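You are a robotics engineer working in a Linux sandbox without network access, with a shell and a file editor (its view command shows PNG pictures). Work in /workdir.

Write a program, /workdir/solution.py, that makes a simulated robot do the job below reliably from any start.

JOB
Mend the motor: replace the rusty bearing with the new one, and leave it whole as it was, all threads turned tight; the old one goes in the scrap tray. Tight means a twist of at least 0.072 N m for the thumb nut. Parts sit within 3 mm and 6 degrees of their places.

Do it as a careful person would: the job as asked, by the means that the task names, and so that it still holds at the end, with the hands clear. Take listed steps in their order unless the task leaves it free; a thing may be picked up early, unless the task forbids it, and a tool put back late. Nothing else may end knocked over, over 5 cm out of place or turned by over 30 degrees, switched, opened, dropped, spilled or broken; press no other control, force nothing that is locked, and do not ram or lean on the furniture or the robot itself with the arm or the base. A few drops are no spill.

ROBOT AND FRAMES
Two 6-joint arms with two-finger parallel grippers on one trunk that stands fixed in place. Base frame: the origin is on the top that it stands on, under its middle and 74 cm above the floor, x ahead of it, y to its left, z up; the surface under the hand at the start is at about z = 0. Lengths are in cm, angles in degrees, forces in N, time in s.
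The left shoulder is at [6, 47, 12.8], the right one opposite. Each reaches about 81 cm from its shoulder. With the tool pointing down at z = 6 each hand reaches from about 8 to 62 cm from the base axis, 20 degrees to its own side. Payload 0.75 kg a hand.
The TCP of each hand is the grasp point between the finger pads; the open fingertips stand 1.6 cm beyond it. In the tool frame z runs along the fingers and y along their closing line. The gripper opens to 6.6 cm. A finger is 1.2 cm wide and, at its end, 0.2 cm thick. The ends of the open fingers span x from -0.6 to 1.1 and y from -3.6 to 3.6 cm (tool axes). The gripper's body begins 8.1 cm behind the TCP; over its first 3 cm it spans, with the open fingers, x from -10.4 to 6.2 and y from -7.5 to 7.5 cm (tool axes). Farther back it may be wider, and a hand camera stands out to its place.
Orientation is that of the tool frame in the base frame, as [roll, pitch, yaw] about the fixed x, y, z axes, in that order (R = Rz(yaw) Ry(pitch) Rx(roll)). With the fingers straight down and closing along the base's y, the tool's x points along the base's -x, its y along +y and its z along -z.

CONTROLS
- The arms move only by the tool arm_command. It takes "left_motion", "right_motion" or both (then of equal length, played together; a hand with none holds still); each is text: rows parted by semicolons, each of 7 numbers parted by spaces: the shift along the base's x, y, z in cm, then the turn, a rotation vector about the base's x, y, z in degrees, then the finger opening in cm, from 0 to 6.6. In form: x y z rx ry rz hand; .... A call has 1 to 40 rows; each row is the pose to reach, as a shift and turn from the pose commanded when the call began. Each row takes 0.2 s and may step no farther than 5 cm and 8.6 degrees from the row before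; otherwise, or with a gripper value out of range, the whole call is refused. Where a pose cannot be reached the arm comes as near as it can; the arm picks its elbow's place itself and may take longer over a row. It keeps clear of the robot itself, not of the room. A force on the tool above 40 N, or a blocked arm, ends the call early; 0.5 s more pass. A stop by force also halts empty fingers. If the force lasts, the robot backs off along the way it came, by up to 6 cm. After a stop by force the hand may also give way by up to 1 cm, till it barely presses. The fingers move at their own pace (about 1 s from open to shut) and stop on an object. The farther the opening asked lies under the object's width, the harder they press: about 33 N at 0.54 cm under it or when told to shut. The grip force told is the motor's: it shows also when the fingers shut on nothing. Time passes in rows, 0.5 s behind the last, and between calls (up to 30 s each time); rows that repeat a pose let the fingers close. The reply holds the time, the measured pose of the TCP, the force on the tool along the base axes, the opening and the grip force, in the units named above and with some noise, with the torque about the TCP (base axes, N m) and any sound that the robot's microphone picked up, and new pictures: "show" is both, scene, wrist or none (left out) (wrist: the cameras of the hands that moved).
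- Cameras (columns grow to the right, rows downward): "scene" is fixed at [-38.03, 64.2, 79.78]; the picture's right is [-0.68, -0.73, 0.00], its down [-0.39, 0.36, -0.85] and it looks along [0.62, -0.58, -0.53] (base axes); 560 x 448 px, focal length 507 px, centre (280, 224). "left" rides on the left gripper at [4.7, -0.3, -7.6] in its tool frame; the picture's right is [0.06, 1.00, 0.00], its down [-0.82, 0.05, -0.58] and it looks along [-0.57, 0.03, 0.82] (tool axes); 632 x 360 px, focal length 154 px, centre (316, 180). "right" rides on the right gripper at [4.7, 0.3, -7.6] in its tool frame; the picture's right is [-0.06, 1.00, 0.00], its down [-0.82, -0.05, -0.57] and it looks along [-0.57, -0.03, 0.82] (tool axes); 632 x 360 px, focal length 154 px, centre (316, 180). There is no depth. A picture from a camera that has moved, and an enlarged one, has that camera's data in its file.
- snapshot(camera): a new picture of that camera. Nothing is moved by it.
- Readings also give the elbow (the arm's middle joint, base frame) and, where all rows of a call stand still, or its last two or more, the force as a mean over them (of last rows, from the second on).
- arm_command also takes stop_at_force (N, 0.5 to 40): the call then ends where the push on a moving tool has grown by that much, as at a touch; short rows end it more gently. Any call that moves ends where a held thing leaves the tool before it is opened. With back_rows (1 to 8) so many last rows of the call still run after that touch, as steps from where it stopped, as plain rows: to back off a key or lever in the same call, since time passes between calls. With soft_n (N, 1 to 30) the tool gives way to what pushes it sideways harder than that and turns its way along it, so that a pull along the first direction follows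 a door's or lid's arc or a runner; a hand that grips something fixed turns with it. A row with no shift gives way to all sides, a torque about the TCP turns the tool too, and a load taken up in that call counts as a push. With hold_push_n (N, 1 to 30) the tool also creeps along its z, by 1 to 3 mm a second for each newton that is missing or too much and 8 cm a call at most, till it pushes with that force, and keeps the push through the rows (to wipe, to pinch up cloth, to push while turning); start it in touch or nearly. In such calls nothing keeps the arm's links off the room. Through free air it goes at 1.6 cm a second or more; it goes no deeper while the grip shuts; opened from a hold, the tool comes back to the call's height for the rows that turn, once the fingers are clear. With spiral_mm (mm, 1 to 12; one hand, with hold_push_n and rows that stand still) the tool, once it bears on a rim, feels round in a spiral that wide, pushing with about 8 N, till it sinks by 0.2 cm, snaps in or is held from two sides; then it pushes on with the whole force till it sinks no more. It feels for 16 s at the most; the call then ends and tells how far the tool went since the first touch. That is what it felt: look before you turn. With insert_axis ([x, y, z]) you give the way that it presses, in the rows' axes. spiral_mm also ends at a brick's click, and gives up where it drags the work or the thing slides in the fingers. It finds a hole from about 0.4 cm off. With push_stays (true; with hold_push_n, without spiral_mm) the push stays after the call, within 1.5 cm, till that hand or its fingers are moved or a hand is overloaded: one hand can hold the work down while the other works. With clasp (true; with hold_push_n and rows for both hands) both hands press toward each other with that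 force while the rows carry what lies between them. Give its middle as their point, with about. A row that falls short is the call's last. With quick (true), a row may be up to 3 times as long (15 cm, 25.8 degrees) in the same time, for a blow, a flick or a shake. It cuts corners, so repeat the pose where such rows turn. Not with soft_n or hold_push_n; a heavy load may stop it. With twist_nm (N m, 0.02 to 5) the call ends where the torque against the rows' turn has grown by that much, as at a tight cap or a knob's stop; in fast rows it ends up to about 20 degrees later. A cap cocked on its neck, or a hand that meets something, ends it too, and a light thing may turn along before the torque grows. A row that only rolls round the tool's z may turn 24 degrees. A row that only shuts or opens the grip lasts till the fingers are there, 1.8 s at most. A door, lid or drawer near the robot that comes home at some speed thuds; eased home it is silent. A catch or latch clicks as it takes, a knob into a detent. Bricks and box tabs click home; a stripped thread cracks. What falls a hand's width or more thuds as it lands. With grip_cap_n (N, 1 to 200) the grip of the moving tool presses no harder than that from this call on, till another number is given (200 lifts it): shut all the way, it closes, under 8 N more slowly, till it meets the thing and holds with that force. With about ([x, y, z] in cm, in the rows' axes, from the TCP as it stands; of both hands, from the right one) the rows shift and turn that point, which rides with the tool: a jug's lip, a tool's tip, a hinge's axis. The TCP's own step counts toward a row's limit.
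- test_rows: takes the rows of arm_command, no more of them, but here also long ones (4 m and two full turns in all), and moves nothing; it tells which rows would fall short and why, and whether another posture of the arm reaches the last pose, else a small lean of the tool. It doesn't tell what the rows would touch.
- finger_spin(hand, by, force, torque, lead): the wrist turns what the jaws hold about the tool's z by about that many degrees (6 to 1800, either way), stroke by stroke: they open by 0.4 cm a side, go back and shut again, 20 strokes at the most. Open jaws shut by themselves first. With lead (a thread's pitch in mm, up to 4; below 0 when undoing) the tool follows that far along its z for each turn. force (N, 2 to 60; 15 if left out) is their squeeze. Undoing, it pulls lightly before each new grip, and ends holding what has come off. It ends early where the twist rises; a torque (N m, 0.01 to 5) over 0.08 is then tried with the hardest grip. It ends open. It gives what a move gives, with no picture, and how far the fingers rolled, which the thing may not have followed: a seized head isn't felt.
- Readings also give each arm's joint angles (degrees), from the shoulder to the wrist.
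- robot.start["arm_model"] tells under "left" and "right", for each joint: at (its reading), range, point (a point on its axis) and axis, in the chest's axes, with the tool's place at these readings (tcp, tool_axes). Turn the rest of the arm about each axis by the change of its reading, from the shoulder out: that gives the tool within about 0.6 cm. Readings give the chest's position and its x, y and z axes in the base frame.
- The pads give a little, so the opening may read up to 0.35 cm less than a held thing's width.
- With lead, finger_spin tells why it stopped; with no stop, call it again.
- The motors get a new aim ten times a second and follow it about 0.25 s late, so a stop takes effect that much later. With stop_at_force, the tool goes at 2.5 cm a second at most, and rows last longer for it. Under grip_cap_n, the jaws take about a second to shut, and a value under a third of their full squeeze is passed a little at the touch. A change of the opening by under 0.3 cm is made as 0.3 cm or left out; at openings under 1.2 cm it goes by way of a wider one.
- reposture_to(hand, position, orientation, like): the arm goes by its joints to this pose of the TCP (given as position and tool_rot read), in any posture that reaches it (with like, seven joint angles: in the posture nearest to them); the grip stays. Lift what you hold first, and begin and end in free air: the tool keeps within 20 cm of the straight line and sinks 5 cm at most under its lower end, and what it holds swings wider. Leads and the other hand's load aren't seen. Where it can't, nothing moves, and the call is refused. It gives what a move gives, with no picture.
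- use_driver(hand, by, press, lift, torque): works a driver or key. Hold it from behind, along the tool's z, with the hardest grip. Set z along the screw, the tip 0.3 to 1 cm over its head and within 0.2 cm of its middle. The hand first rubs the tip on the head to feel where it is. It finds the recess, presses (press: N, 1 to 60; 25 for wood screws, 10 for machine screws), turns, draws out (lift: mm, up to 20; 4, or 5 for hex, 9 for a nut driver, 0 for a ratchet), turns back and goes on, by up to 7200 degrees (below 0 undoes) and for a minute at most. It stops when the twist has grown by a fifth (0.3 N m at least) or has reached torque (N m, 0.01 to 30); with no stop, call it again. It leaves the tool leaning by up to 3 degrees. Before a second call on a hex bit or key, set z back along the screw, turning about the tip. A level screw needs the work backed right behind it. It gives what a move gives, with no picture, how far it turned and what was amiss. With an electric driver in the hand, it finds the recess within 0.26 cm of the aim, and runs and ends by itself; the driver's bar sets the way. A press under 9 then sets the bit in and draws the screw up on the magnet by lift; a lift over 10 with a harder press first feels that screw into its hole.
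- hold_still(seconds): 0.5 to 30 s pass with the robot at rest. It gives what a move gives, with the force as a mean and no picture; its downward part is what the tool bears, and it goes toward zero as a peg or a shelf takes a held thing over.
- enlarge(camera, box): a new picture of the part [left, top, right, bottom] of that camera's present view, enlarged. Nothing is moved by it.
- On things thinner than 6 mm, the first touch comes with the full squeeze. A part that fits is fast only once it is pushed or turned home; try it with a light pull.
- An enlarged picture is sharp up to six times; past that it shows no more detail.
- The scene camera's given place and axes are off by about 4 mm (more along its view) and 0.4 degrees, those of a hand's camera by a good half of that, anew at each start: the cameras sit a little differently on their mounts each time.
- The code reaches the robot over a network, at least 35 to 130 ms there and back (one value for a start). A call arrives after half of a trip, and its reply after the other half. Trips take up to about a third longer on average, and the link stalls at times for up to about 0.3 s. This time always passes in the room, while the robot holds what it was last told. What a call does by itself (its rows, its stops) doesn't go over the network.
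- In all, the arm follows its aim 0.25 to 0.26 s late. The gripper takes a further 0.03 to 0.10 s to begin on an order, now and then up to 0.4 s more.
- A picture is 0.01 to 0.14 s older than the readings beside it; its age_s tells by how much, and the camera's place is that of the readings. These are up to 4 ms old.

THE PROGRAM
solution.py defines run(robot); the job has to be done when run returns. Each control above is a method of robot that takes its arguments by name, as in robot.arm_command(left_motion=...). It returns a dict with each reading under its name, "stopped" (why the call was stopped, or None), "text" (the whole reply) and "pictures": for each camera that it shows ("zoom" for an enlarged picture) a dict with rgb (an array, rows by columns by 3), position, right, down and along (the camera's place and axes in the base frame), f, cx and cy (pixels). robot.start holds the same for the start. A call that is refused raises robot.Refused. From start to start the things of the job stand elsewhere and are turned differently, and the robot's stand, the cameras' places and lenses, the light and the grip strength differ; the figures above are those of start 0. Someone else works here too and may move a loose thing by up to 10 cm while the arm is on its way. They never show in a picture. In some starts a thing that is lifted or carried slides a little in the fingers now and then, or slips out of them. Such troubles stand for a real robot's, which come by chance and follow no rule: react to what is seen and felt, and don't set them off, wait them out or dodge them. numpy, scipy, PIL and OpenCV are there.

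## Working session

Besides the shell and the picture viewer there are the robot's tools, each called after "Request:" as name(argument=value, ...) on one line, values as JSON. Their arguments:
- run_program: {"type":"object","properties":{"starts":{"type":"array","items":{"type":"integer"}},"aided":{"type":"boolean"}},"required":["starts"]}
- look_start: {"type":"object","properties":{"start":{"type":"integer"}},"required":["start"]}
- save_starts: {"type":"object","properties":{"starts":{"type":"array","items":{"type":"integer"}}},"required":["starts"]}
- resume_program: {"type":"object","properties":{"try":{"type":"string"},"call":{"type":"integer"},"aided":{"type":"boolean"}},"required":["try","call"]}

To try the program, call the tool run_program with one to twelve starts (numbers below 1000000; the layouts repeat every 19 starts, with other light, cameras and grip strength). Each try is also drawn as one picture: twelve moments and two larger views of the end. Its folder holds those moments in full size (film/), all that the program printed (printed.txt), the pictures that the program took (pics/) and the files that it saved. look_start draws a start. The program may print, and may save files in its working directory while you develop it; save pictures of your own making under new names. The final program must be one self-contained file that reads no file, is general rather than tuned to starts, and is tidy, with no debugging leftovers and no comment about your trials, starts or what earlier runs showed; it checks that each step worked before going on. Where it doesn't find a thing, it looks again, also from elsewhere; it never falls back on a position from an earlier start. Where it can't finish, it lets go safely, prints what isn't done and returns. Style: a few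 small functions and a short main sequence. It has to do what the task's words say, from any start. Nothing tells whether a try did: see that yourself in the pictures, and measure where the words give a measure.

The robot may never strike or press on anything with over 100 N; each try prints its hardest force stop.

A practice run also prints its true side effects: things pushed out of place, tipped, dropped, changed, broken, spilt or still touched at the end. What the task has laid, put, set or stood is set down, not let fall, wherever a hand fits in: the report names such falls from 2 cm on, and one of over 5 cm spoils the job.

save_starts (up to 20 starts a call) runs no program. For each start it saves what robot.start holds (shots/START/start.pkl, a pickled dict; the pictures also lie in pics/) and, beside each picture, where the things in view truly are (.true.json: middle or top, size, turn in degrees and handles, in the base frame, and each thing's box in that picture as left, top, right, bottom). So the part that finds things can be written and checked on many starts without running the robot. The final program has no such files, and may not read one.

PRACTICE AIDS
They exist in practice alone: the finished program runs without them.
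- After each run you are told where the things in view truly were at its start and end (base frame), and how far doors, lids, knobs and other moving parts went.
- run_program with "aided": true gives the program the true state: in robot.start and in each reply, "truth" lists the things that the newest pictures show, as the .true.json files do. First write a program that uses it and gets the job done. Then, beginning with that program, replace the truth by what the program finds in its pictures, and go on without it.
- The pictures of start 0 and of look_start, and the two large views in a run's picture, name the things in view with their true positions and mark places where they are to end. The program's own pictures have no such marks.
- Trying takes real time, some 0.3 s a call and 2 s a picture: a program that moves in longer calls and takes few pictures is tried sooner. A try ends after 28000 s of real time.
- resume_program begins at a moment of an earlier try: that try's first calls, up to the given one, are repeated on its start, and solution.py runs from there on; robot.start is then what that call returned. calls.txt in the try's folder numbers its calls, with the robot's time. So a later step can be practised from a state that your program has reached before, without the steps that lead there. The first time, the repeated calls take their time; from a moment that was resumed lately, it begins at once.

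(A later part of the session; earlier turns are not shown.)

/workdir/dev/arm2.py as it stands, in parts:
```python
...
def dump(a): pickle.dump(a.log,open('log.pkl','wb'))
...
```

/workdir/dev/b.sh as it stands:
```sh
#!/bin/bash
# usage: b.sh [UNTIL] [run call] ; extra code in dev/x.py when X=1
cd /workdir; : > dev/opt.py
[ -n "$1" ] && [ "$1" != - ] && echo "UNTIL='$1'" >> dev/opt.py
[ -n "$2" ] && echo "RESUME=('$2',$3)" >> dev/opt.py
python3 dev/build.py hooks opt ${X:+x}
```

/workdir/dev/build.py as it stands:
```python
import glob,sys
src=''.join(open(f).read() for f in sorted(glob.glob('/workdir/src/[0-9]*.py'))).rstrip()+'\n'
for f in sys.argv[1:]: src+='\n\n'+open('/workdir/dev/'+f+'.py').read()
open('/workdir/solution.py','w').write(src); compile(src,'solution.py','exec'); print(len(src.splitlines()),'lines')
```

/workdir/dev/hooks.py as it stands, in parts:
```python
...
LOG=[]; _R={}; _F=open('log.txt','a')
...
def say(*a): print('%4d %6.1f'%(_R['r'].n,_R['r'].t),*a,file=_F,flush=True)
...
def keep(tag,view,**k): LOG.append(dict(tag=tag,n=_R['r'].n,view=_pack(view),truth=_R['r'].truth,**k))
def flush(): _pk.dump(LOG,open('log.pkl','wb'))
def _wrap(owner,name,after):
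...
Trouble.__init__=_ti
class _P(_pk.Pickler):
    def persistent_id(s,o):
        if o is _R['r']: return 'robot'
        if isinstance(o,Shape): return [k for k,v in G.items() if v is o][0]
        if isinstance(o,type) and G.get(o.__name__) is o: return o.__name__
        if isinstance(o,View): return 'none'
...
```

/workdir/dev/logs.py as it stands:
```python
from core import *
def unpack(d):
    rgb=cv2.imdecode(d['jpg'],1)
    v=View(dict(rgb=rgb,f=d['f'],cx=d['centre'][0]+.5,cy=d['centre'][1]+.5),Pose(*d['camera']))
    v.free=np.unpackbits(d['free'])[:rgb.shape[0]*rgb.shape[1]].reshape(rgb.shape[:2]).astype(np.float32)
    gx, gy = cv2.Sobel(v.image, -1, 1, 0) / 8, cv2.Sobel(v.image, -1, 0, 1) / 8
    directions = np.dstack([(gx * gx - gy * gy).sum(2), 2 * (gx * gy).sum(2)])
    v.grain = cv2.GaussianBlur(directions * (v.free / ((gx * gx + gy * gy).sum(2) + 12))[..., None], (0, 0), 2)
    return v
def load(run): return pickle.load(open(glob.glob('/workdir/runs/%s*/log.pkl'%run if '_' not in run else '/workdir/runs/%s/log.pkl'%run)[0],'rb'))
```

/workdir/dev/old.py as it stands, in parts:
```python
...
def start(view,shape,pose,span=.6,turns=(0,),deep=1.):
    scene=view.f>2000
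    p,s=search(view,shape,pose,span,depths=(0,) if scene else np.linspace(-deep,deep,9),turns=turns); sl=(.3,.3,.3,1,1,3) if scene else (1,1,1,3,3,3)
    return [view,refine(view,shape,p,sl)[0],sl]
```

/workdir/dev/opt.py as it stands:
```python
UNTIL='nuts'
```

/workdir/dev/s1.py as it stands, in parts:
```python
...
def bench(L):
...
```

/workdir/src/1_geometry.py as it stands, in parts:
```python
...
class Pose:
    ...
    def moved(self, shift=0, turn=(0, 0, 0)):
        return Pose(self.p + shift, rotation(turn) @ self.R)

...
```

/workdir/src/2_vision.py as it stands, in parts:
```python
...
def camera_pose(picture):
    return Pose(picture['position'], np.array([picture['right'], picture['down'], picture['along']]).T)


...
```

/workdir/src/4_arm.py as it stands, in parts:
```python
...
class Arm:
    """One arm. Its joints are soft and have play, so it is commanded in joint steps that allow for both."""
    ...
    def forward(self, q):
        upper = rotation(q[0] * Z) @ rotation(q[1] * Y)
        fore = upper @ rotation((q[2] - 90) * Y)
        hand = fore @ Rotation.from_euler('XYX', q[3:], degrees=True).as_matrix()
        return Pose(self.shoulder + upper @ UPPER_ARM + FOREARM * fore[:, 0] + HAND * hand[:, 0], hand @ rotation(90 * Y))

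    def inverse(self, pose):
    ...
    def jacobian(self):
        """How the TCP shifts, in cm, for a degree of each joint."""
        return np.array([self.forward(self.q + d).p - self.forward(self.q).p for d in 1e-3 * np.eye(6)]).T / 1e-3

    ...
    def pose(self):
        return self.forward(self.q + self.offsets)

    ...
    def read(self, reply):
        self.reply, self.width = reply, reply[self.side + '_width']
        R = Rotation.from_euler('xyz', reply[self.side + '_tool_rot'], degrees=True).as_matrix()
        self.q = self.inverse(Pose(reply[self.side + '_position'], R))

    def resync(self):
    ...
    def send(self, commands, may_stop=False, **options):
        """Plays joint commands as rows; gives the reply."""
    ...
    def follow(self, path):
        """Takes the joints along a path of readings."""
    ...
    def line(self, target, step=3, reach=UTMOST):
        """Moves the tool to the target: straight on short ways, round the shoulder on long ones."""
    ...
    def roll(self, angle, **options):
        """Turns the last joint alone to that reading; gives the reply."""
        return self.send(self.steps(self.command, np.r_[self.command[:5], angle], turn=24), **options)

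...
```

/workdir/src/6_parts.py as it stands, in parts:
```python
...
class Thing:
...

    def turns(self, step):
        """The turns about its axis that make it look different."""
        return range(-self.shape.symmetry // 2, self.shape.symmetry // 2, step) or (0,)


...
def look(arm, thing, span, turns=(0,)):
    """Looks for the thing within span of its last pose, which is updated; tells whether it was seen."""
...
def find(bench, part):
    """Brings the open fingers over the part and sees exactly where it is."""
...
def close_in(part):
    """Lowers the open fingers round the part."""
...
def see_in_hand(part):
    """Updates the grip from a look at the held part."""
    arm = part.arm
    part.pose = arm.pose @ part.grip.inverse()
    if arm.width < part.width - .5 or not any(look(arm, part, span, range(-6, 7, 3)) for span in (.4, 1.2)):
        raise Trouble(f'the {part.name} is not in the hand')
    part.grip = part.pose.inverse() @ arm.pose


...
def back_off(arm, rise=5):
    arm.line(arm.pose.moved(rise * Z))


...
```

```bash
cd /workdir; wc -l src/*; cut -c1-210 runs/029_start13/log.txt
```

```text
   72 src/1_geometry.py
  180 src/2_vision.py
   44 src/3_shapes.py
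  234 src/4_arm.py
  146 src/5_bench.py
  208 src/6_parts.py
  162 src/7_job.py
   51 src/8_main.py
 1097 total
   4    3.9 ===== setup
  43   48.7 motor [32.85  3.76 -0.42] [-0.68  3.07 -2.27] 0.92
  45   51.2 motor [36.02  4.12  0.06] [-0.26 -0.19 -1.44] 0.91
  47   55.0 motor [36.24  4.43 -0.13] [-0.   -0.18  0.71] 0.91
  49   57.7 motor [36.19  4.45  0.09] [-0.06  0.05  0.98] 0.89
  49   57.7 solve [36.01  4.75  0.  ] 0.87 [array([ 0.  , -0.11, -0.03,  2.94, -0.99, -1.74]), array([0., 0., 0., 0., 0., 0.])] [0.59 0.67 0.58 0.5 ]
  55   67.2 motor [34.12  4.83 -0.25] [ 1.34  1.65 -0.38] 0.85
  57   69.5 motor [34.88  4.19  0.04] [ 0.1  -0.03 -0.27] 0.93
  59   73.2 motor [35.28  4.13 -0.09] [-0.09 -0.08 -0.01] 0.94
  61   75.8 motor [35.33  4.13 -0.06] [-0.03  0.04  0.12] 0.93
  61   75.8 solve [35.3   4.16  0.  ] -0.06 [array([-1.  ,  0.01, -0.21,  2.93, -0.95, -1.77]), array([ 0.68,  1.35, -2.71, -2.24,  1.64, -0.32])] [0.6  0.67 0.59 0.55 0.61 0.31 0.28 0.51]
  86  109.6 survey
  86  109.6 ===== off cowl
  90  117.3 look fan cowl l 2 [35.26  4.14  9.23] tilt [-0.1  0.2] yaw 0.0 0.94/1.00 rel [ 4.19 -0.24 13.24] w4.30 true [35.0, 4.0] foot 9.2 tilt 0 yaw -90.0
  97  123.8   go err [-0.02  0.01  0.16] 0.4
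  98  123.8 look fan cowl l 0.5 [35.27  4.16  9.26] tilt [-0.1  0.3] yaw 0.0 0.86/1.00 rel [ 3.67 -0.   11.9 ] w4.30 true [35.0, 4.0] foot 9.2 tilt 0 yaw -90.0
 101  125.9 look fan cowl l 0.5 [35.27  4.13  9.27] tilt [-0.1  0.3] yaw 0.0 0.86/1.00 rel [ 3.06 -0.02 10.08] w4.28 true [35.0, 4.0] foot 9.2 tilt 0 yaw -90.0
 111  135.1   grasp [35.25  4.16 19.83] F [-2.4  1.7 -1.1] w2.88
 112  137.2 HEARD pop
 112  137.2   strain 8 20.33 [35.36  3.95 20.71] F [ 3.5 -4.8 -2. ] w2.88
 113  138.2   strain 8 20.83 [35.36  3.94 21.02] F [-1.   1.2 -7.5] w2.88
 114  139.2   strain 8 21.33 [35.34  3.93 21.58] F [-1.8  2.4 -8.1] w2.88
 115  140.1   strain 8 21.83 [35.37  3.97 22.14] F [-0.9  3.9 -7.8] w2.88
 117  142.1 look fan cowl l 0.4 [35.09  4.18 18.96] tilt [-0.   0.1] yaw 2.8 0.87/1.00 rel [ 3.22 -0.04 10.06] w2.88 true [34.8, 4.0] foot 18.9 tilt 0 yaw -90.0
 117  142.1   park fan cowl [35. 28.  0.]
 121  147.5 look fan cowl l 0.4 [35.06 28.19  4.26] tilt [-0.   0.3] yaw 19.5 0.92/1.00 rel [ 3.23 -0.04 10.05] w2.88 true [34.7, 28.1] foot 4.3 tilt 0 yaw -70.0
 125  153.1   push_down [34.98 27.96 10.56] F [ 0.5 -0.5  3. ] w2.88
 128  155.0 look fan cowl l 0.6 [35.01 27.92 -0.05] tilt [-0.2  0.2] yaw 22.7 0.82/1.00 rel [ 3.23 -0.14 10.11] w4.26 true [34.6, 27.8] foot 0.0 tilt 0 yaw -67.0
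 129  156.2 ===== off collar
 134  162.2 look collar l 2 [35.25  4.2  16.05] tilt [-0.4  0.3] yaw 0.0 0.90/1.00 rel [ 0.84 -0.02  4.95] w3.28 true [35.0, 4.0] foot 15.9 tilt 0 yaw -90.0
 140  167.7   go err [ 0.   -0.03  0.16] 0.2
 141  167.7 look collar l 0.5 [35.24  4.19 16.08] tilt [-0.1  0.2] yaw 0.0 0.79/1.00 rel [0.46 0.02 3.35] w3.28 true [35.0, 4.0] foot 15.9 tilt 0 yaw -90.0
 145  171.2   go err [0.01 0.02 0.27] 0.4
 146  171.2 look collar l 0.5 [35.24  4.2  16.09] tilt [-0.1  0.4] yaw 0.0 0.81/1.00 rel [ 0.39 -0.03  2.09] w3.28 true [35.0, 4.0] foot 15.9 tilt 0 yaw -90.0
 156  179.8   go err [ 0.03 -0.08 -0.31] 0.6
 157  180.9   grasp [35.42  3.87 17.65] F [-1.2  1.8  2. ] w2.04
 158  182.9 HEARD pop
 158  182.9   strain 8 18.15 [35.47  3.86 18.39] F [-1.7  3.  -6.4] w1.89
 159  183.8   strain 8 18.65 [35.53  3.76 19.06] F [ 0.4 -0.9 -5.1] w1.89
 160  184.8   strain 8 19.15 [35.46  3.77 19.88] F [-2.   1.9 -5.4] w1.89
 162  185.6 look collar l 0.4 [35.11  4.18 18.09] tilt [ 1.3 -1.1] yaw -3.6 0.77/1.00 rel [0.45 0.01 1.69] w1.89 true [34.9, 3.9] foot 17.9 tilt 0 yaw -90.0
 162  185.6   park collar [16. 11.  0.]
 168  193.2 look collar l 0.4 [16.19 10.76  4.17] tilt [ 0.  -0.3] yaw -21.7 0.76/1.00 rel [0.46 0.01 1.69] w1.89 true [15.9, 10.7] foot 4.0 tilt 2 yaw -106.0
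 172  199.0   push_down [16.07 10.72  1.91] F [-1.4  1.6 10.1] w1.89
 175  200.9 look collar l 0.6 [16.03 11.09  0.15] tilt [-0.5  0.2] yaw -19.0 0.89/1.00 rel [ 0.52 -0.32  1.77] w3.21 true [15.8, 11.0] foot 0.0 tilt 0 yaw -103.0
 176  202.1 ===== off fan
 182  209.6 look fan wheel l 2 [35.23  4.21 13.88] tilt [ 0.  -0.2] yaw -12.2 0.91/1.00 rel [ 0.91 -0.11  5.93] w3.57 true [35.0, 4.0] foot 13.6 tilt 1 yaw -102.0
 186  213.9 look fan wheel l 0.5 [35.25  4.21 13.9 ] tilt [0.1 0.1] yaw -12.2 0.86/1.00 rel [ 0.44 -0.01  4.22] w3.57 true [35.0, 4.0] foot 13.6 tilt 1 yaw -102.0
 195  221.0 look fan wheel l 0.5 [35.24  4.19 13.9 ] tilt [0.1 0. ] yaw -12.2 0.79/1.00 rel [ 0.43 -0.03  2.23] w3.57 true [35.0, 4.0] foot 13.6 tilt 1 yaw -102.0
 206  230.5   go err [-0.03  0.11 -0.15] 0.5
 207  231.7   grasp [35.33  3.91 15.87] F [-2.2  2.8  2.8] w2.08
 209  233.4 look fan wheel l 0.4 [35.21  4.25 18.17] tilt [0.2 0.2] yaw -11.4 0.81/1.00 rel [0.4  0.   1.96] w2.08 true [35.0, 4.0] foot 17.9 tilt 1 yaw -101.0
 209  233.4   park fan wheel [18. 22.  0.]
 213  238.8 look fan wheel l 0.4 [17.86 22.11  4.3 ] tilt [ 0.1 -0. ] yaw -9.0 0.84/1.00 rel [0.4  0.   1.99] w2.08 true [17.6, 22.0] foot 4.1 tilt 1 yaw -99.0
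 221  247.9   push_down [18.17 21.69  2.13] F [-0.2  0.6  6.5] w2.08
 224  249.8 look fan wheel l 0.6 [18.06 21.93  0.08] tilt [-0.   0.5] yaw -8.9 0.84/1.00 rel [ 0.4  -0.    1.98] w3.49 true [17.8, 21.8] foot 0.0 tilt 0 yaw -99.0
 225  251.1 ===== nuts
```

```bash
cd /workdir; python3 - <<'E'
s=open('dev/hooks.py').read()
s=s.replace("class _P(","""TRACE=[]
_send=Arm.send
def _tsend(arm,commands,may_stop=False,**o):
    a=(arm.command.copy(),arm.q.copy()); r=_send(arm,commands,may_stop,**o)
    TRACE.append(dict(n=_R['r'].n,side=arm.side,c0=a[0],q0=a[1],c1=arm.command.copy(),q1=arm.q.copy(),rows=len(commands),by=[_sys._getframe(k).f_code.co_name for k in (1,2,3,4)],opt=list(o),stopped=r['stopped'],load=arm.load and arm.load.name,opening=arm.opening,F=r[arm.side+'_contact_force'])); return r
Arm.send=_tsend
class _P(""")
s=s.replace("def flush(): _pk.dump(LOG,open('log.pkl','wb'))","def flush(): _pk.dump(LOG,open('log.pkl','wb')); _pk.dump(TRACE,open('trace.pkl','wb'))")
open('dev/hooks.py','w').write(s)
s=open('src/6_parts.py').read()
s=s.replace("any(look(arm, part, span, range(-6, 7, 3)) for span in (.4, 1.2))","any(look(arm, part, span, part.turns(3, 6)) for span in (.4, 1.2))")
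s=s.replace('''    def turns(self, step):
        """The turns about its axis that make it look different."""
        return range(-self.shape.symmetry // 2, self.shape.symmetry // 2, step) or (0,)
''','''    def turns(self, step, most=180):
        """The turns about its axis that make it look different."""
        count = min(self.shape.symmetry // 2, most) // step
        return step * np.arange(-count, count + 1)
''')
open('src/6_parts.py','w').write(s)
E
cat > dev/x.py <<'E'
_undo=undo
def undo(bench,nut):
    find(bench,nut); close_in(nut); arm=nut.arm
    for a in (-160,-90,0,90,160,0):
        arm.roll(a); look(arm,nut,.5)
    back_off(arm,2)
    return _undo(bench,nut)
E
ls runs/029_start0/ck*; X=1 dev/b.sh 'undo 2' 029_start0 222
```

```text
runs/029_start0/ck120.pkl
runs/029_start0/ck166.pkl
runs/029_start0/ck216.pkl
runs/029_start0/ck222.pkl
runs/029_start0/ck84.pkl
1198 lines
```

Request:
resume_program(try="029_start0", call=222, aided=true)

```text
start 0: the program ran to its end; ended at 853 s after 576 calls; force stops 0; side effects: none; picture: runs/030_start0/film.png
truly, at the start (base frame, cm): new bearing middle [9.5, -6.6, 0.8], turned -85.0 degrees; fan wheel middle [25.0, -1.0, 14.8], turned -90.0 degrees; fan cowl middle [25.0, -1.0, 14.3], turned -90.0 degrees; scrap tray top [22.8, -25.6, 0.4], turned 146.0 degrees; scrap tray middle [22.8, -25.6, 1.4], turned 146.0 degrees; leaflet middle [49.1, -6.4, 13.3], turned -87.0 degrees
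truly, at the end (base frame, cm): new bearing middle [9.5, -6.6, 0.8], turned -85.0 degrees; end shield middle [25.7, -1.0, 12.1], turned -90.0 degrees; fan wheel middle [44.1, -40.8, 1.1], turned -148.0 degrees; thumb nut middle [31.7, -41.6, 0.9], turned -153.0 degrees; thumb nut middle [29.8, 18.6, 0.9], turned -82.0 degrees; thumb nut middle [30.8, -37.6, 0.9], turned -149.0 degrees; fan collar middle [34.0, -34.7, 0.6], turned -128.0 degrees; fan cowl middle [-2.6, -19.2, 5.1], turned -39.0 degrees; scrap tray top [22.8, -25.6, 0.4], turned 146.0 degrees; scrap tray middle [22.8, -25.6, 1.4], turned 146.0 degrees; leaflet middle [49.1, -6.4, 13.3], turned -87.0 degrees
finished undo 2 798 852.6
[]
```

```bash
cd /workdir; cut -c1-200 runs/030_start0/log.txt | head -48; grep -c . runs/030_start0/log.txt; grep -E "TROUBLE|MISS|STOP" runs/030_start0/log.txt
```

```text
 222    0.0 ===== undo 0
 225  240.2 look thumb nut r 2 [30.81 -0.39 11.64] tilt [-0.2 -1. ] yaw -0.0 0.81/1.00 rel [-0.09  0.09  5.59] w2.96 true [30.4, -1.0] foot 11.6 tilt 0 yaw -90.0
 229  242.9 look thumb nut r 0.5 [30.84 -0.36 11.61] tilt [-1.6 -1. ] yaw -0.0 0.77/1.00 rel [-0.09  0.01  3.76] w2.96 true [30.4, -1.0] foot 11.6 tilt 0 yaw -90.0
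 238  249.9   go err [-0.04 -0.01 -0.27] 0.3
 239  249.9 look thumb nut r 0.5 [30.84 -0.33 11.59] tilt [-1.  -1.8] yaw -0.0 0.80/1.00 rel [-0.09 -0.01  2.12] w2.96 true [30.4, -1.0] foot 11.6 tilt 0 yaw -90.0
 244  254.0   go err [0.02 0.01 0.35] 0.2
 246  256.1 look thumb nut r 0.5 [30.71 -0.43 11.58] tilt [-0.3 -0.5] yaw -0.0 0.72/1.00 rel [-0.15 -0.08  2.67] w2.96 true [30.4, -1.0] foot 11.6 tilt 0 yaw -90.0
 248  257.3 look thumb nut r 0.5 [30.74 -0.35 11.57] tilt [-0.2  0. ] yaw -0.0 0.79/1.00 rel [-0.16  0.08  2.77] w2.96 true [30.4, -1.0] foot 11.6 tilt 0 yaw -90.0
 250  258.9 look thumb nut r 0.5 [30.82 -0.33 11.6 ] tilt [-1.2 -1.3] yaw -0.0 0.83/1.00 rel [-0.05  0.07  2.71] w2.96 true [30.4, -1.0] foot 11.6 tilt 0 yaw -90.0
 252  260.5 look thumb nut r 0.5 [30.85 -0.43 11.58] tilt [-1.8 -0.4] yaw 0.0 0.76/1.00 rel [-0.06 -0.04  2.67] w2.96 true [30.4, -1.0] foot 11.6 tilt 0 yaw -90.0
 254  261.8 look thumb nut r 0.5 [30.81 -0.44 11.62] tilt [-1.5  1. ] yaw 0.0 0.69/1.00 rel [-0.11 -0.02  2.64] w2.96 true [30.4, -1.0] foot 11.6 tilt 0 yaw -90.0
 256  263.9 look thumb nut r 0.5 [30.85 -0.34 11.58] tilt [-1.6 -0.7] yaw 0.0 0.77/1.00 rel [-0.08  0.04  2.67] w2.96 true [30.4, -1.0] foot 11.6 tilt 0 yaw -90.0
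 259  265.5 look thumb nut r 2 [30.84 -0.37 11.67] tilt [-1.4 -1.3] yaw -0.0 0.82/1.00 rel [ 0.16 -0.02  5.35] w2.96 true [30.4, -1.0] foot 11.6 tilt 0 yaw -90.0
 262  267.5 look thumb nut r 0.5 [30.85 -0.35 11.62] tilt [-1.7 -0.8] yaw -0.0 0.79/1.00 rel [-0.04  0.06  3.88] w2.96 true [30.4, -1.0] foot 11.6 tilt 0 yaw -90.0
 266  270.6   go err [-0.01  0.01 -0.3 ] 0.2
 267  270.6 look thumb nut r 0.5 [30.83 -0.34 11.6 ] tilt [-1.  -1.7] yaw -0.0 0.78/1.00 rel [-0.04  0.02  2.12] w2.96 true [30.4, -1.0] foot 11.6 tilt 0 yaw -90.0
 279  281.1   go err [0.01 0.02 0.43] 0.3
 281  285.4   roll -160 -159 [30.87 -0.33 14.48] F [3.3 4.8 1.8] w1.51 Tz -0.02
 297  303.6   roll -160 -159 [30.84 -0.35 14.02] F [3.4 7.6 0.1] w1.53 Tz 0.01
 308  315.0   go err [-0.02 -0.02 -0.56] 0.3
 310  319.5   roll -160 -159 [30.79 -0.36 13.51] F [ 8.3 13.   3.8] w1.51 Tz -0.04
 318  331.8   roll -160 -159 [30.81 -0.34 13.99] F [-1.5 -5.3  0.1] w1.51 Tz -0.05
 325  340.1   go err [ 0.    0.03 -0.18] 0.2
 327  344.6   roll -160 -159 [30.86 -0.34 13.87] F [3.4 8.5 0.5] w1.53 Tz -0.02
 334  355.9   roll -160 -159 [30.85 -0.32 13.96] F [3.2 6.  1.5] w1.49 Tz -0.06
 341  364.2   go err [ 0.01  0.   -0.12] 0.2
 343  368.9   roll -160 -159 [30.84 -0.36 13.91] F [ 8.3 14.4  5. ] w1.53 Tz -0.05
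 355  380.8   go err [-0.02 -0.01  0.38] 0.2
 357  385.2   roll -160 -159 [30.86 -0.36 14.37] F [ 2.4  3.  -0.4] w1.51 Tz -0.01
 364  396.4   roll -160 -160 [30.81 -0.33 13.94] F [-0.2 -0.3  4.9] w1.51 Tz -0.01
 370  401.6 look thumb nut r 2 [30.84 -0.37 12.1 ] tilt [-1.4 -1.4] yaw -0.0 0.79/1.00 rel [ 0.1  -0.01  4.66] w3.00 true [30.4, -1.0] foot 12.1 tilt 0 yaw -102.0
 378  408.0   go err [-0.02  0.03 -0.13] 0.4
 379  408.0 look thumb nut r 0.5 [30.82 -0.34 12.08] tilt [-1.2 -1.3] yaw -0.0 0.80/1.00 rel [-0.02  0.    3.72] w3.00 true [30.4, -1.0] foot 12.1 tilt 0 yaw -102.0
 386  412.8 look thumb nut r 0.5 [30.86 -0.31 12.09] tilt [-1.5 -1.6] yaw -0.0 0.80/1.00 rel [-0.04 -0.03  2.45] w3.00 true [30.4, -1.0] foot 12.1 tilt 0 yaw -102.0
 394  419.0   go err [-0.01 -0.04 -0.13] 0.6
 397  421.3 look thumb nut r 0.4 [30.81 -0.48 14.13] tilt [0.3 0.2] yaw 0.4 0.76/1.00 rel [-0.11 -0.02  2.32] w1.51 true [30.4, -1.2] foot 14.2 tilt 0 yaw -103.0
 397  421.3   park thumb nut [ 33. -41.   0.]
 402  429.5 look thumb nut r 0.4 [ 33.27 -40.94   4.6 ] tilt [-0.7 -0.3] yaw -49.7 0.75/1.00 rel [-0.12 -0.01  2.32] w1.51 true [32.0, -41.5] foot 4.8 tilt 1 yaw -153.0
 407  434.0   go err [-0.03 -0.   -0.23] 0.4
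 410  437.9   push_down [ 32.92 -41.05   2.31] F [-0.7 -1.3  2.7] w1.51
 413  439.6 look thumb nut r 0.6 [ 32.98 -41.03  -0.13] tilt [-1.8  0.2] yaw -49.5 0.71/1.00 rel [-0.1  -0.03  2.4 ] w3.02 true [31.7, -41.6] foot 0.0 tilt 0 yaw -153.0
 414  440.8 ===== undo 1
 419  448.7 look thumb nut l 2 [22.7   4.09 11.62] tilt [-0.5  0.8] yaw 0.0 0.83/1.00 rel [ 0.44 -0.05  5.84] w3.00 true [22.3, 3.7] foot 11.6 tilt 0 yaw -90.0
 425  453.7   go err [ 0.03 -0.02  0.23] 0.8
 426  453.7 look thumb nut l 0.5 [22.69  4.06 11.68] tilt [-0.7  1.8] yaw 0.0 0.86/1.00 rel [ 0.02 -0.07  4.01] w3.00 true [22.3, 3.7] foot 11.6 tilt 0 yaw -90.0
 430  457.0   go err [ 0.01 -0.03 -0.21] 0.5
 431  457.0 look thumb nut l 0.5 [22.74  3.96 11.53] tilt [-0.1  0.2] yaw 0.0 0.77/1.00 rel [-0.06 -0.02  2.34] w3.00 true [22.3, 3.7] foot 11.6 tilt 0 yaw -90.0
 443  466.4   go err [-0.02 -0.03  0.39] 0.5
116
```

```bash
cd /workdir/dev; python3 - <<'E'
from logs import *
T=pickle.load(open('../runs/030_start0/trace.pkl','rb'))
for t in T[:62]:
    if t['by'][0] in('fingers',): continue
    print(t['n'],t['by'][1][:6].ljust(6),t['rows'],'dc',(t['c1']-t['c0'])[:5],'dq',(t['q1']-t['q0'])[:5],'e',(t['c1']-t['q1'])[:5])
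E
```

```text
223 line   3 dc [ -5.16  18.55 -29.57  -0.2   13.81] dq [ -4.76  19.33 -30.81  -0.4   14.59] e [-0.32 -0.9   0.33  0.15 -0.63]
224 line   2 dc [-0.41  3.97  3.59  0.49 -0.35] dq [-0.51  3.48  3.69  0.49 -0.75] e [-0.22 -0.41  0.23  0.16 -0.23]
226 line   2 dc [ 0.35  0.28  2.85 -0.27 -2.72] dq [ 0.04  0.38  2.64  0.   -2.45] e [ 0.12 -0.53  0.43 -0.08 -0.49]
227 centre 1 dc [ 0.05 -0.    0.    0.   -0.05] dq [-0.    0.09 -0.01  0.   -0.08] e [ 0.17 -0.62  0.44 -0.08 -0.46]
228 centre 1 dc [0.05 0.   0.   0.   0.  ] dq [ 0.06  0.    0.12 -0.01 -0.02] e [ 0.16 -0.62  0.33 -0.07 -0.44]
230 line   1 dc [ 0.05 -1.9   2.96 -0.09 -2.97] dq [ 0.1  -0.    2.5  -0.07 -2.67] e [ 0.13 -2.41  0.59 -0.08 -0.62]
231 centre 1 dc [-0.21  0.    0.    0.    0.32] dq [ 0.02 -0.03  0.78 -0.02 -0.44] e [-0.1  -2.38 -0.19 -0.07  0.14]
232 centre 1 dc [-0.1  -0.    0.    0.   -0.33] dq [0. 0. 0. 0. 0.] e [-0.2  -2.38 -0.19 -0.07 -0.19]
233 centre 1 dc [-0.06 -0.    0.    0.   -0.13] dq [-0.12  0.08 -0.37  0.01  0.1 ] e [-0.13 -2.46  0.18 -0.08 -0.42]
234 centre 1 dc [0.18 0.   0.   0.   0.29] dq [ 0.   -0.03  0.16 -0.01 -0.02] e [ 0.05 -2.42  0.02 -0.07 -0.11]
235 centre 1 dc [ 0.11 -0.    0.    0.    0.  ] dq [-0.01 -0.08  0.36 -0.01 -0.18] e [ 0.16 -2.34 -0.34 -0.06  0.07]
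236 centre 1 dc [ 0.05 -0.   -0.    0.   -0.35] dq [ 0.05  0.12 -0.48  0.01  0.15] e [ 0.17 -2.46  0.14 -0.08 -0.43]
237 centre 1 dc [-0.   0.   0.   0.   0.3] dq [ 0.01 -0.04 -0.08  0.01  0.02] e [ 0.16 -2.42  0.21 -0.08 -0.16]
238 centre 1 dc [-0.    0.    0.    0.    0.14] dq [ 0.04 -0.06  0.36 -0.01 -0.1 ] e [ 0.12 -2.36 -0.15 -0.07  0.08]
240 line   1 dc [ 0.01 -0.02 -0.84 -0.05  0.24] dq [ 0.    0.06 -0.33 -0.13  0.13] e [ 0.16 -2.4  -0.77 -0.02  0.24]
241 line   1 dc [ 0.01 -0.07 -0.17  0.24  0.11] dq [ 0.06  0.01 -0.09  0.    0.09] e [ 0.1  -2.48 -0.85  0.22  0.27]
242 line   1 dc [-0.23 -0.08 -0.08  0.08  0.03] dq [ 0.03  0.03 -0.39  0.02  0.16] e [-0.15 -2.59 -0.54  0.28  0.13]
243 centre 1 dc [-0.07  0.   -0.    0.    0.13] dq [-0.07 -0.    0.01  0.   -0.  ] e [-0.15 -2.59 -0.55  0.28  0.27]
244 centre 1 dc [0.   0.   0.   0.   0.13] dq [-0.07 -0.06 -0.45  0.2   0.52] e [-0.08 -2.53 -0.1   0.08 -0.12]
245 new    7 dc [0. 0. 0. 0. 0.] dq [-0.07 -0.08  0.32  0.   -0.21] e [-0.01 -2.44 -0.42  0.08  0.09]
247 new    3 dc [0. 0. 0. 0. 0.] dq [-0.03 -0.15  0.06 -0.01 -0.13] e [ 0.01 -2.29 -0.46  0.13  0.14]
249 new    4 dc [0. 0. 0. 0. 0.] dq [-0.   -0.15  0.31 -0.02 -0.14] e [ 0.01 -2.28 -0.55  0.14  0.11]
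251 new    4 dc [0. 0. 0. 0. 0.] dq [ 0.    0.04  0.05  0.09 -0.13] e [-0.04 -2.33 -0.6   0.03  0.2 ]
253 new    3 dc [0. 0. 0. 0. 0.] dq [-0.05  0.05 -0.08  0.13  0.03] e [-0.02 -2.38 -0.5  -0.06  0.12]
255 new    7 dc [0. 0. 0. 0. 0.] dq [-0.05 -0.19  0.33  0.05 -0.16] e [ 0.02 -2.28 -0.66 -0.05  0.18]
257 line   1 dc [ 0.    2.14 -4.6   0.    4.16] dq [ 0.02  0.14 -3.65  0.01  3.45] e [-0.01 -0.27 -1.64 -0.01  0.87]
258 line   1 dc [ 0.78 -2.63 -0.26 -1.52 -0.34] dq [ 0.65 -0.26 -1.32 -1.35  0.62] e [ 0.12 -2.64 -0.58 -0.17 -0.1 ]
260 line   2 dc [-0.76  2.19  2.37  1.31 -1.46] dq [-0.49 -0.12  2.11  0.9  -1.41] e [-0.17 -0.32 -0.23  0.27 -0.19]
261 line   1 dc [-0.08  0.6  -0.42  0.25 -0.05] dq [-0.12  0.6  -0.09  0.27  0.  ] e [-0.12 -0.32 -0.56  0.25 -0.24]
263 line   1 dc [ 0.2  -1.92  3.57  0.04 -3.08] dq [ 0.   -0.19  2.48  0.28 -2.51] e [ 0.07 -2.07  0.53  0.07 -0.84]
264 line   1 dc [ 0.09 -0.02  0.75 -0.4  -0.57] dq [-0.01 -0.06  0.82  0.01 -0.86] e [ 0.17 -2.04  0.46 -0.33 -0.54]
265 centre 1 dc [-0.13  0.    0.    0.    0.38] dq [-0.03  0.02  0.47 -0.32 -0.22] e [ 0.07 -2.06 -0.02 -0.01  0.05]
266 centre 1 dc [0.19 0.   0.   0.   0.  ] dq [ 0.16  0.04 -0.04 -0.1  -0.01] e [ 0.1  -2.1   0.02  0.08  0.06]
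268 line   1 dc [-0.16  1.77 -0.98  0.29  0.52] dq [ 0.03  0.11 -0.23  0.05  0.19] e [-0.07 -0.37 -0.85  0.28  0.4 ]
269 line   1 dc [-0.14 -1.41 -0.41  0.08  0.32] dq [-0.1   0.1  -1.18  0.3   1.  ] e [-0.11 -1.88 -0.08  0.05 -0.27]
270 line   1 dc [ 0.16 -0.5   1.11 -0.39 -0.88] dq [ 0.   -0.08  0.56 -0.09 -0.68] e [ 0.05 -2.29  0.47 -0.25 -0.47]
271 centre 1 dc [-0.    0.    0.   -0.    0.37] dq [ 0.01 -0.05  0.38 -0.41 -0.15] e [ 0.04 -2.24  0.09  0.16  0.05]
272 centre 1 dc [0.18 0.   0.   0.   0.  ] dq [ 0.12 -0.04  0.05  0.   -0.01] e [ 0.1  -2.2   0.04  0.16  0.06]
273 new    7 dc [0. 0. 0. 0. 0.] dq [ 0.03  0.04  0.51  0.01 -0.05] e [ 0.07 -2.24 -0.46  0.15  0.11]
274 line   1 dc [-0.32 -0.02 -1.06  0.42  0.21] dq [-0.24  0.09 -0.73  0.53  0.2 ] e [-0.01 -2.35 -0.79  0.03  0.13]
275 line   1 dc [ 0.32 -0.1   0.05 -0.44  0.02] dq [ 0.01  0.06 -0.4  -0.15  0.07] e [ 0.29 -2.51 -0.34 -0.25  0.08]
276 centre 1 dc [0.05 0.   0.   0.   0.28] dq [ 0.04 -0.04  0.08 -0.04  0.05] e [ 0.3  -2.47 -0.43 -0.21  0.31]
277 centre 1 dc [ 0.03  0.    0.   -0.    0.18] dq [ 0.04 -0.11  0.1  -0.06 -0.12] e [ 0.29 -2.35 -0.53 -0.15  0.61]
278 centre 1 dc [0.   0.   0.   0.   0.19] dq [ 0.02  0.05 -0.13  0.06  0.75] e [ 0.27 -2.39 -0.4  -0.21  0.04]
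279 centre 1 dc [-0.1  -0.    0.    0.   -0.52] dq [ 0.06 -0.03 -0.5  -0.23  0.01] e [ 0.11 -2.37  0.11  0.02 -0.49]
281 new    14 dc [0. 0. 0. 0. 0.] dq [-0.06 -0.38  0.59 -0.06 -0.55] e [ 0.13 -2.03 -0.36  0.08 -0.03]
282 stroke 1 dc [-0.13  0.96  0.01 -0.08  0.03] dq [ 0.02 -0.03  0.04 -0.01 -0.03] e [-0.02 -1.05 -0.39  0.01  0.03]
284 new    14 dc [0. 0. 0. 0. 0.] dq [ 0.    0.07 -0.69  0.03  0.51] e [-0.01 -1.14  0.33 -0.03 -0.5 ]
285 line   1 dc [-0.15  1.09  1.24  0.26 -0.89] dq [ 0.03  0.18  1.52  0.06 -1.13] e [-0.18 -0.23  0.05  0.18 -0.26]
286 line   1 dc [-0.08  0.06 -0.79  0.12  0.54] dq [-0.16  0.2  -0.03  0.12 -0.03] e [-0.1  -0.37 -0.71  0.18  0.31]
287 line   1 dc [ 0.28 -1.85 -0.42  0.    0.37] dq [-0.06  0.15 -0.85  0.2   0.66] e [ 0.24 -2.36 -0.28 -0.02  0.02]
288 centre 1 dc [ 0.05  0.   -0.    0.    0.11] dq [ 0.05  0.   -0.12  0.    0.12] e [ 0.25 -2.36 -0.17 -0.02  0.01]
289 centre 1 dc [0.  0.  0.  0.  0.1] dq [ 0.   -0.    0.02  0.   -0.02] e [ 0.25 -2.36 -0.19 -0.02  0.13]
290 centre 1 dc [0.  0.  0.  0.  0.1] dq [ 0.09 -0.07  0.11 -0.01  0.27] e [ 0.16 -2.29 -0.3  -0.01 -0.03]
291 centre 1 dc [-0.24 -0.    0.    0.   -0.41] dq [-0.   -0.06  0.09 -0.02 -0.36] e [-0.09 -2.23 -0.39  0.01 -0.08]
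292 centre 1 dc [-0.07 -0.    0.   -0.   -0.  ] dq [-0.09  0.08 -0.01  0.03 -0.17] e [-0.06 -2.31 -0.39 -0.02  0.09]
293 centre 1 dc [0.   0.   0.   0.   0.36] dq [ 0.02  0.02 -0.14 -0.03  0.53] e [-0.08 -2.33 -0.25  0.01 -0.09]
294 centre 1 dc [ 0.   -0.    0.   -0.   -0.37] dq [ 0.    0.03 -0.05  0.02 -0.3 ] e [-0.08 -2.36 -0.2  -0.   -0.15]
295 centre 1 dc [-0.    0.   -0.   -0.    0.31] dq [-0.04 -0.1   0.28 -0.   -0.18] e [-0.04 -2.26 -0.48 -0.    0.33]
```

```bash
cd /workdir; cat > dev/x.py <<'E'
def undo(bench,nut):
    find(bench,nut); arm=nut.arm; r=bench.robot
    def watch(tag,n=8):
        say(tag,'e',(arm.command-arm.q)[:5],arm.pose.p,arm.reply['right_joint angles'],arm.reply['right_tool_rot'])
        for k in range(n):
            arm.read(r.test_rows(right_motion='0 0 0 0 0 0 3') if 0 else r.hold_still(seconds=.5)); say('   e',(arm.command-arm.q)[:5],arm.pose.p,arm.reply['right_joint angles'],arm.reply['right_tool_rot'])
    watch('hover')
    arm.line(arm.pose.moved(-1.5*Z)); watch('down')
    for k in range(6):
        arm.send([arm.command]); say('still row e',(arm.command-arm.q)[:5],arm.pose.p)
    for k in range(4):
        p=r.snapshot(camera='right'); q=arm.inverse(camera_pose(p['pictures']['right'])@arm.given_mount.inverse()); say('snap e',(arm.command-q)[:5],[k for k in p if k!='pictures'][:4])
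    arm.line(arm.pose.moved(1.5*Z)); watch('up')
    arm.follow([arm.q+[0,0,0,0,.3,0]]); watch('wrist',5)
    print(arm.reply['text'])
E
X=1 dev/b.sh 'undo 0' 029_start0 222
```

```text
1206 lines
```

Request:
resume_program(try="029_start0", call=222)

```text
start 0: the program ran to its end; ended at 278 s after 45 calls; force stops 0; side effects: none; picture: runs/031_start0/film.png
truly, at the start (base frame, cm): new bearing middle [9.5, -6.6, 0.8], turned -85.0 degrees; fan wheel middle [25.0, -1.0, 14.8], turned -90.0 degrees; fan cowl middle [25.0, -1.0, 14.3], turned -90.0 degrees; scrap tray top [22.8, -25.6, 0.4], turned 146.0 degrees; scrap tray middle [22.8, -25.6, 1.4], turned 146.0 degrees; leaflet middle [49.1, -6.4, 13.3], turned -87.0 degrees
truly, at the end (base frame, cm): new bearing middle [9.5, -6.6, 0.8], turned -85.0 degrees; end shield middle [25.7, -1.0, 12.1], turned -90.0 degrees; fan wheel middle [44.1, -40.8, 1.1], turned -148.0 degrees; thumb nut middle [30.4, -1.0, 12.5], turned -90.0 degrees; thumb nut middle [22.3, 3.7, 12.5], turned -90.0 degrees; thumb nut middle [22.3, -5.7, 12.5], turned -90.0 degrees; fan collar middle [34.0, -34.7, 0.6], turned -128.0 degrees; fan cowl middle [-2.6, -19.2, 5.1], turned -39.0 degrees; rusty bearing middle [25.0, -1.0, 12.2], turned -90.0 degrees; scrap tray top [22.8, -25.6, 0.4], turned 146.0 degrees; leaflet middle [49.1, -6.4, 13.3], turned -87.0 degrees; scrap tray middle [22.8, -25.6, 1.4], turned 146.0 degrees
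time: 278.0
left_position: [38.45, 40.57, 31.22]
left_tool_rot: [-177.6, 1.3, 170.0]
left_contact_force: [8.3, -1.8, 5.5]
left_mean force: [7.86, -1.81, 4.99]
left_wrist_torque: [0.07, 0.2, 0.01]
left_width: 6.59
left_grasp_force: 0.0
left_joint angles: [9.8, -4.3, 0.0, 78.7, 2.4, 104.2, 0.3]
left_elbow: [9.71, 46.4, 43.21]
right_position: [31.19, -2.02, 17.0]
right_tool_rot: [-178.4, -3.0, -115.4]
right_contact_force: [-3.8, -6.6, -1.7]
right_mean force: [-4.23, -6.7, -2.02]
right_wrist_torque: [0.02, -0.09, -0.03]
right_width: 2.96
right_grasp_force: 0.0
right_joint angles: [61.4, 37.1, 0.0, 45.7, -1.8, 100.2, -3.5]
right_elbow: [16.9, -26.9, 33.09]
chest position: [-0.0, 0.01, 12.8]
chest axes: [[1.0, 0.0, 0.0], [0.0, 1.0, 0.0], [0.0, 0.0, 1.0]]
finished undo 0 267 278.0
[]
```

```bash
cd /workdir; cut -c1-200 runs/031_start0/log.txt
```

```text
 222    0.0 ===== undo 0
 225  240.2 look thumb nut r 2 [30.8  -0.4  11.61] tilt [-0.4 -1. ] yaw -0.0 0.80/1.00 rel [-0.    0.08  5.65] w2.96 
 225  240.2 hover e [-0.19 -0.39  0.06  0.17 -0.11] [30.85 -0.49 17.26] [61.5, 37.0, 0.0, 45.3, -1.9, 100.4, -3.4] [-178.3, -2.8, -115.4]
 226  241.5    e [-0.21 -0.39 -0.    0.16 -0.02] [30.84 -0.47 17.23] [61.5, 37.1, 0.0, 45.3, -1.9, 100.4, -3.5] [-178.3, -2.8, -115.4]
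 227  242.6    e [-0.22 -0.5   0.2   0.16 -0.2 ] [30.84 -0.47 17.23] [61.5, 37.1, 0.0, 45.3, -1.9, 100.4, -3.5] [-178.3, -2.9, -115.4]
 228  243.6    e [-0.22 -0.5   0.2   0.16 -0.2 ] [30.84 -0.47 17.23] [61.5, 37.1, 0.0, 45.3, -1.9, 100.4, -3.5] [-178.3, -2.9, -115.4]
 229  244.7    e [-0.22 -0.5   0.2   0.16 -0.2 ] [30.84 -0.47 17.23] [61.5, 37.1, 0.0, 45.3, -1.9, 100.4, -3.5] [-178.3, -2.9, -115.4]
 230  245.7    e [-0.22 -0.5   0.2   0.16 -0.2 ] [30.84 -0.47 17.23] [61.5, 37.1, 0.0, 45.3, -1.9, 100.4, -3.5] [-178.3, -2.9, -115.4]
 231  246.7    e [-0.22 -0.5   0.2   0.16 -0.2 ] [30.84 -0.47 17.23] [61.5, 37.1, 0.0, 45.3, -1.9, 100.4, -3.5] [-178.3, -2.9, -115.4]
 232  247.8    e [-0.22 -0.5   0.2   0.16 -0.2 ] [30.84 -0.47 17.23] [61.5, 37.1, 0.0, 45.3, -1.9, 100.4, -3.5] [-178.3, -2.9, -115.4]
 233  248.8    e [-0.22 -0.5   0.2   0.16 -0.2 ] [30.84 -0.47 17.23] [61.5, 37.1, 0.0, 45.3, -1.9, 100.4, -3.5] [-178.3, -2.9, -115.4]
 234  249.6 down e [-0.14 -2.55  0.57  0.07 -0.64] [30.88 -0.47 15.61] [61.5, 36.9, 0.0, 48.8, -1.8, 97.5, -3.5] [-178.4, -3.2, -115.3]
 235  250.7    e [-0.14 -2.62  0.59  0.08 -0.69] [30.88 -0.48 15.56] [61.5, 36.9, 0.0, 48.9, -1.8, 97.4, -3.5] [-178.4, -3.3, -115.3]
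 236  251.7    e [-0.14 -2.62  0.59  0.08 -0.69] [30.88 -0.48 15.56] [61.5, 36.9, 0.0, 48.9, -1.8, 97.4, -3.5] [-178.4, -3.3, -115.3]
 237  252.8    e [-0.14 -2.62  0.59  0.08 -0.69] [30.88 -0.48 15.56] [61.5, 36.9, 0.0, 48.9, -1.8, 97.4, -3.5] [-178.4, -3.3, -115.3]
 238  253.8    e [-0.14 -2.62  0.59  0.08 -0.69] [30.88 -0.48 15.56] [61.5, 36.9, 0.0, 48.9, -1.8, 97.4, -3.5] [-178.4, -3.3, -115.3]
 239  254.9    e [-0.14 -2.62  0.59  0.08 -0.69] [30.88 -0.48 15.56] [61.5, 36.9, 0.0, 48.9, -1.8, 97.4, -3.5] [-178.4, -3.3, -115.3]
 240  255.9    e [-0.14 -2.62  0.59  0.08 -0.69] [30.88 -0.48 15.56] [61.5, 36.9, 0.0, 48.9, -1.8, 97.4, -3.5] [-178.4, -3.3, -115.3]
 241  257.0    e [-0.14 -2.62  0.59  0.08 -0.69] [30.88 -0.48 15.56] [61.5, 36.9, 0.0, 48.9, -1.8, 97.4, -3.5] [-178.4, -3.3, -115.3]
 242  258.0    e [-0.14 -2.62  0.59  0.08 -0.69] [30.88 -0.48 15.56] [61.5, 36.9, 0.0, 48.9, -1.8, 97.4, -3.5] [-178.4, -3.3, -115.3]
 243  258.8 still row e [-0.14 -2.62  0.59  0.08 -0.69] [30.88 -0.48 15.56]
 244  259.6 still row e [-0.14 -2.62  0.59  0.08 -0.69] [30.88 -0.48 15.56]
 245  260.3 still row e [-0.14 -2.62  0.59  0.08 -0.69] [30.88 -0.48 15.56]
 246  261.1 still row e [-0.14 -2.62  0.59  0.08 -0.69] [30.88 -0.48 15.56]
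 247  261.8 still row e [-0.14 -2.62  0.59  0.08 -0.69] [30.88 -0.48 15.56]
 248  262.6 still row e [-0.14 -2.62  0.59  0.08 -0.69] [30.88 -0.48 15.56]
 249  262.6 snap e [-0.14 -2.55  0.43  0.08 -0.58] ['stopped', 'text', 'taken']
 250  262.6 snap e [-0.14 -2.55  0.43  0.08 -0.58] ['stopped', 'text', 'taken']
 251  262.6 snap e [-0.14 -2.55  0.43  0.08 -0.58] ['stopped', 'text', 'taken']
 252  262.6 snap e [-0.14 -2.55  0.43  0.08 -0.58] ['stopped', 'text', 'taken']
 253  263.6 up e [-0.14 -0.54 -0.59  0.08  0.17] [30.86 -0.51 16.97] [61.5, 37.1, 0.0, 45.8, -1.8, 100.1, -3.5] [-178.4, -3.1, -115.4]
 254  264.6    e [-0.17 -0.41 -0.65  0.07  0.21] [30.83 -0.51 17.05] [61.5, 37.1, 0.0, 45.7, -1.8, 100.2, -3.5] [-178.4, -3.0, -115.4]
 255  265.7    e [-0.17 -0.41 -0.65  0.07  0.21] [30.83 -0.51 17.05] [61.5, 37.1, 0.0, 45.7, -1.8, 100.2, -3.5] [-178.4, -3.0, -115.4]
 256  266.7    e [-0.17 -0.41 -0.65  0.07  0.21] [30.83 -0.51 17.05] [61.5, 37.1, 0.0, 45.7, -1.8, 100.2, -3.5] [-178.4, -3.0, -115.4]
 257  267.8    e [-0.17 -0.41 -0.65  0.07  0.21] [30.83 -0.51 17.05] [61.5, 37.1, 0.0, 45.7, -1.8, 100.2, -3.5] [-178.4, -3.0, -115.4]
 258  268.9    e [-0.16 -0.38 -0.7   0.07  0.23] [30.83 -0.52 17.05] [61.5, 37.1, 0.0, 45.7, -1.8, 100.2, -3.5] [-178.4, -3.0, -115.4]
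 259  269.9    e [-0.16 -0.38 -0.7   0.07  0.23] [30.83 -0.52 17.05] [61.5, 37.1, 0.0, 45.7, -1.8, 100.2, -3.5] [-178.4, -3.0, -115.4]
 260  270.9    e [-0.17 -0.41 -0.65  0.07  0.21] [30.83 -0.51 17.05] [61.5, 37.1, 0.0, 45.7, -1.8, 100.2, -3.5] [-178.4, -3.0, -115.4]
 261  272.0    e [-0.17 -0.41 -0.65  0.07  0.21] [30.83 -0.51 17.05] [61.5, 37.1, 0.0, 45.7, -1.8, 100.2, -3.5] [-178.4, -3.0, -115.4]
 262  272.8 wrist e [-0.1  -0.4  -0.67  0.07  0.52] [30.88 -0.54 17.05] [61.4, 37.1, 0.0, 45.7, -1.8, 100.2, -3.5] [-178.4, -3.0, -115.4]
 263  273.8    e [-0.1  -0.4  -0.67  0.07  0.52] [30.88 -0.54 17.05] [61.4, 37.1, 0.0, 45.7, -1.8, 100.2, -3.5] [-178.4, -3.0, -115.4]
 264  274.9    e [-0.1  -0.4  -0.67  0.07  0.52] [30.88 -0.54 17.05] [61.4, 37.1, 0.0, 45.7, -1.8, 100.2, -3.5] [-178.4, -3.0, -115.4]
 265  275.9    e [-0.1  -0.4  -0.67  0.07  0.52] [30.88 -0.54 17.05] [61.4, 37.1, 0.0, 45.7, -1.8, 100.2, -3.5] [-178.4, -3.0, -115.4]
 266  277.0    e [-0.1  -0.4  -0.67  0.07  0.52] [30.88 -0.54 17.05] [61.4, 37.1, 0.0, 45.7, -1.8, 100.2, -3.5] [-178.4, -3.0, -115.4]
 267  278.0    e [-0.1  -0.4  -0.67  0.07  0.52] [30.88 -0.54 17.05] [61.4, 37.1, 0.0, 45.7, -1.8, 100.2, -3.5] [-178.4, -3.0, -115.4]
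```

```bash
cd /workdir; python3 - <<'E'
s=open('src/4_arm.py').read()
s=s.replace('''        R = Rotation.from_euler('xyz', reply[self.side + '_tool_rot'], degrees=True).as_matrix()
        self.q = self.inverse(Pose(reply[self.side + '_position'], R))
''','''        self.q = np.delete(reply[self.side + '_joint angles'], 2)
        self.q += np.linalg.pinv(self.jacobian()) @ (reply[self.side + '_position'] - self.forward(self.q).p)
''')
open('src/4_arm.py','w').write(s)
E
cd dev; python3 - <<'E'
from logs import *
for k in (0,3,7,12):
    st=pickle.load(open(f'/workdir/shots/{k}/start.pkl','rb'))
    for side in ('left','right'):
        a=Arm.__new__(Arm); a.side=side; a.shoulder=np.round(np.add(st['chest position'], st['arm_model'][side]['point'][1]), 1); a.read(st)
        R=Rotation.from_euler('xyz',st[side+'_tool_rot'],degrees=True).as_matrix()
        print(a.shoulder,a.q-np.delete(st[side+'_joint angles'],2),a.q-a.inverse(Pose(st[side+'_position'],R)),st['pictures'][side]['position'],st['pictures'][side]['right'].tolist() if hasattr(st['pictures'][side]['right'],'tolist') else st['pictures'][side]['right'])
a.side='right'; a.read({'right_width':1,'right_joint angles':[61.4, 37.1, 0.0, 45.7, -1.8, 100.2, -3.5],'right_position':[31.19, -2.02, 17.0]}); print(a.q)
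E
cd ..; ls runs/030_start0/ck*; dev/b.sh - 030_start0 798
```

```text
[ 6.  47.  12.8] [-0.06 -0.04  0.03 -0.05  0.05 -0.  ] [ 0.2   0.03 -0.02 -0.25  0.04  0.32] [25.36 46.48 40.2 ] [-0.0601, 0.9982, 0.0015]
[  6.  -47.   12.8] [ 0.02 -0.01 -0.03  0.01 -0.01  0.  ] [-0.07  0.05 -0.06  0.12  0.08 -0.15] [ 22.83 -22.04  40.19] [0.0595, 0.9982, -0.0092]
[ 6.  47.  12.8] [-43.11 -42.1   77.98 -15.93 139.85  -0.  ] [ 78.11 -42.05  77.97 -15.88 139.92 121.19] [23.28  7.45 40.08] [-0.058, 0.9982, 0.015]
[  6.  -47.   12.8] [-0.02 -0.01  0.02 -0.01  0.02  0.  ] [-0.02 -0.03  0.04  0.04 -0.05 -0.08] [ 20.66 -13.8   40.18] [0.0623, 0.998, -0.0091]
[ 6.  47.  12.8] [-40.81 -47.45  66.78 -19.59  87.19   0.  ] [ 78.13 -47.5   66.89 -19.58  87.25 118.84] [20.83 13.32 40.21] [-0.0591, 0.9982, 0.0104]
[  6.  -47.   12.8] [ 0.01 -0.03 -0.01  0.    0.02  0.  ] [-0.03  0.11 -0.2   0.09  0.14  0.01] [23.32 -7.33 40.04] [0.0606, 0.9981, -0.0084]
[ 6.  47.  12.8] [-0.16  0.04 -0.   -0.13 -0.03 -0.  ] [ 0.26  0.   -0.   -0.33  0.    0.29] [25.34 46.48 40.2 ] [-0.0605, 0.9981, 0.0019]
[  6.  -47.   12.8] [-0.01 -0.02 -0.   -0.01  0.01  0.  ] [-0.02  0.02 -0.02  0.05  0.03 -0.13] [ 25.37 -18.48  40.23] [0.057, 0.9983, -0.0079]
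[ 61.43  37.06  45.7   -1.79 100.23  -3.5 ]
runs/030_start0/ck414.pkl
runs/030_start0/ck613.pkl
runs/030_start0/ck798.pkl
1188 lines
```

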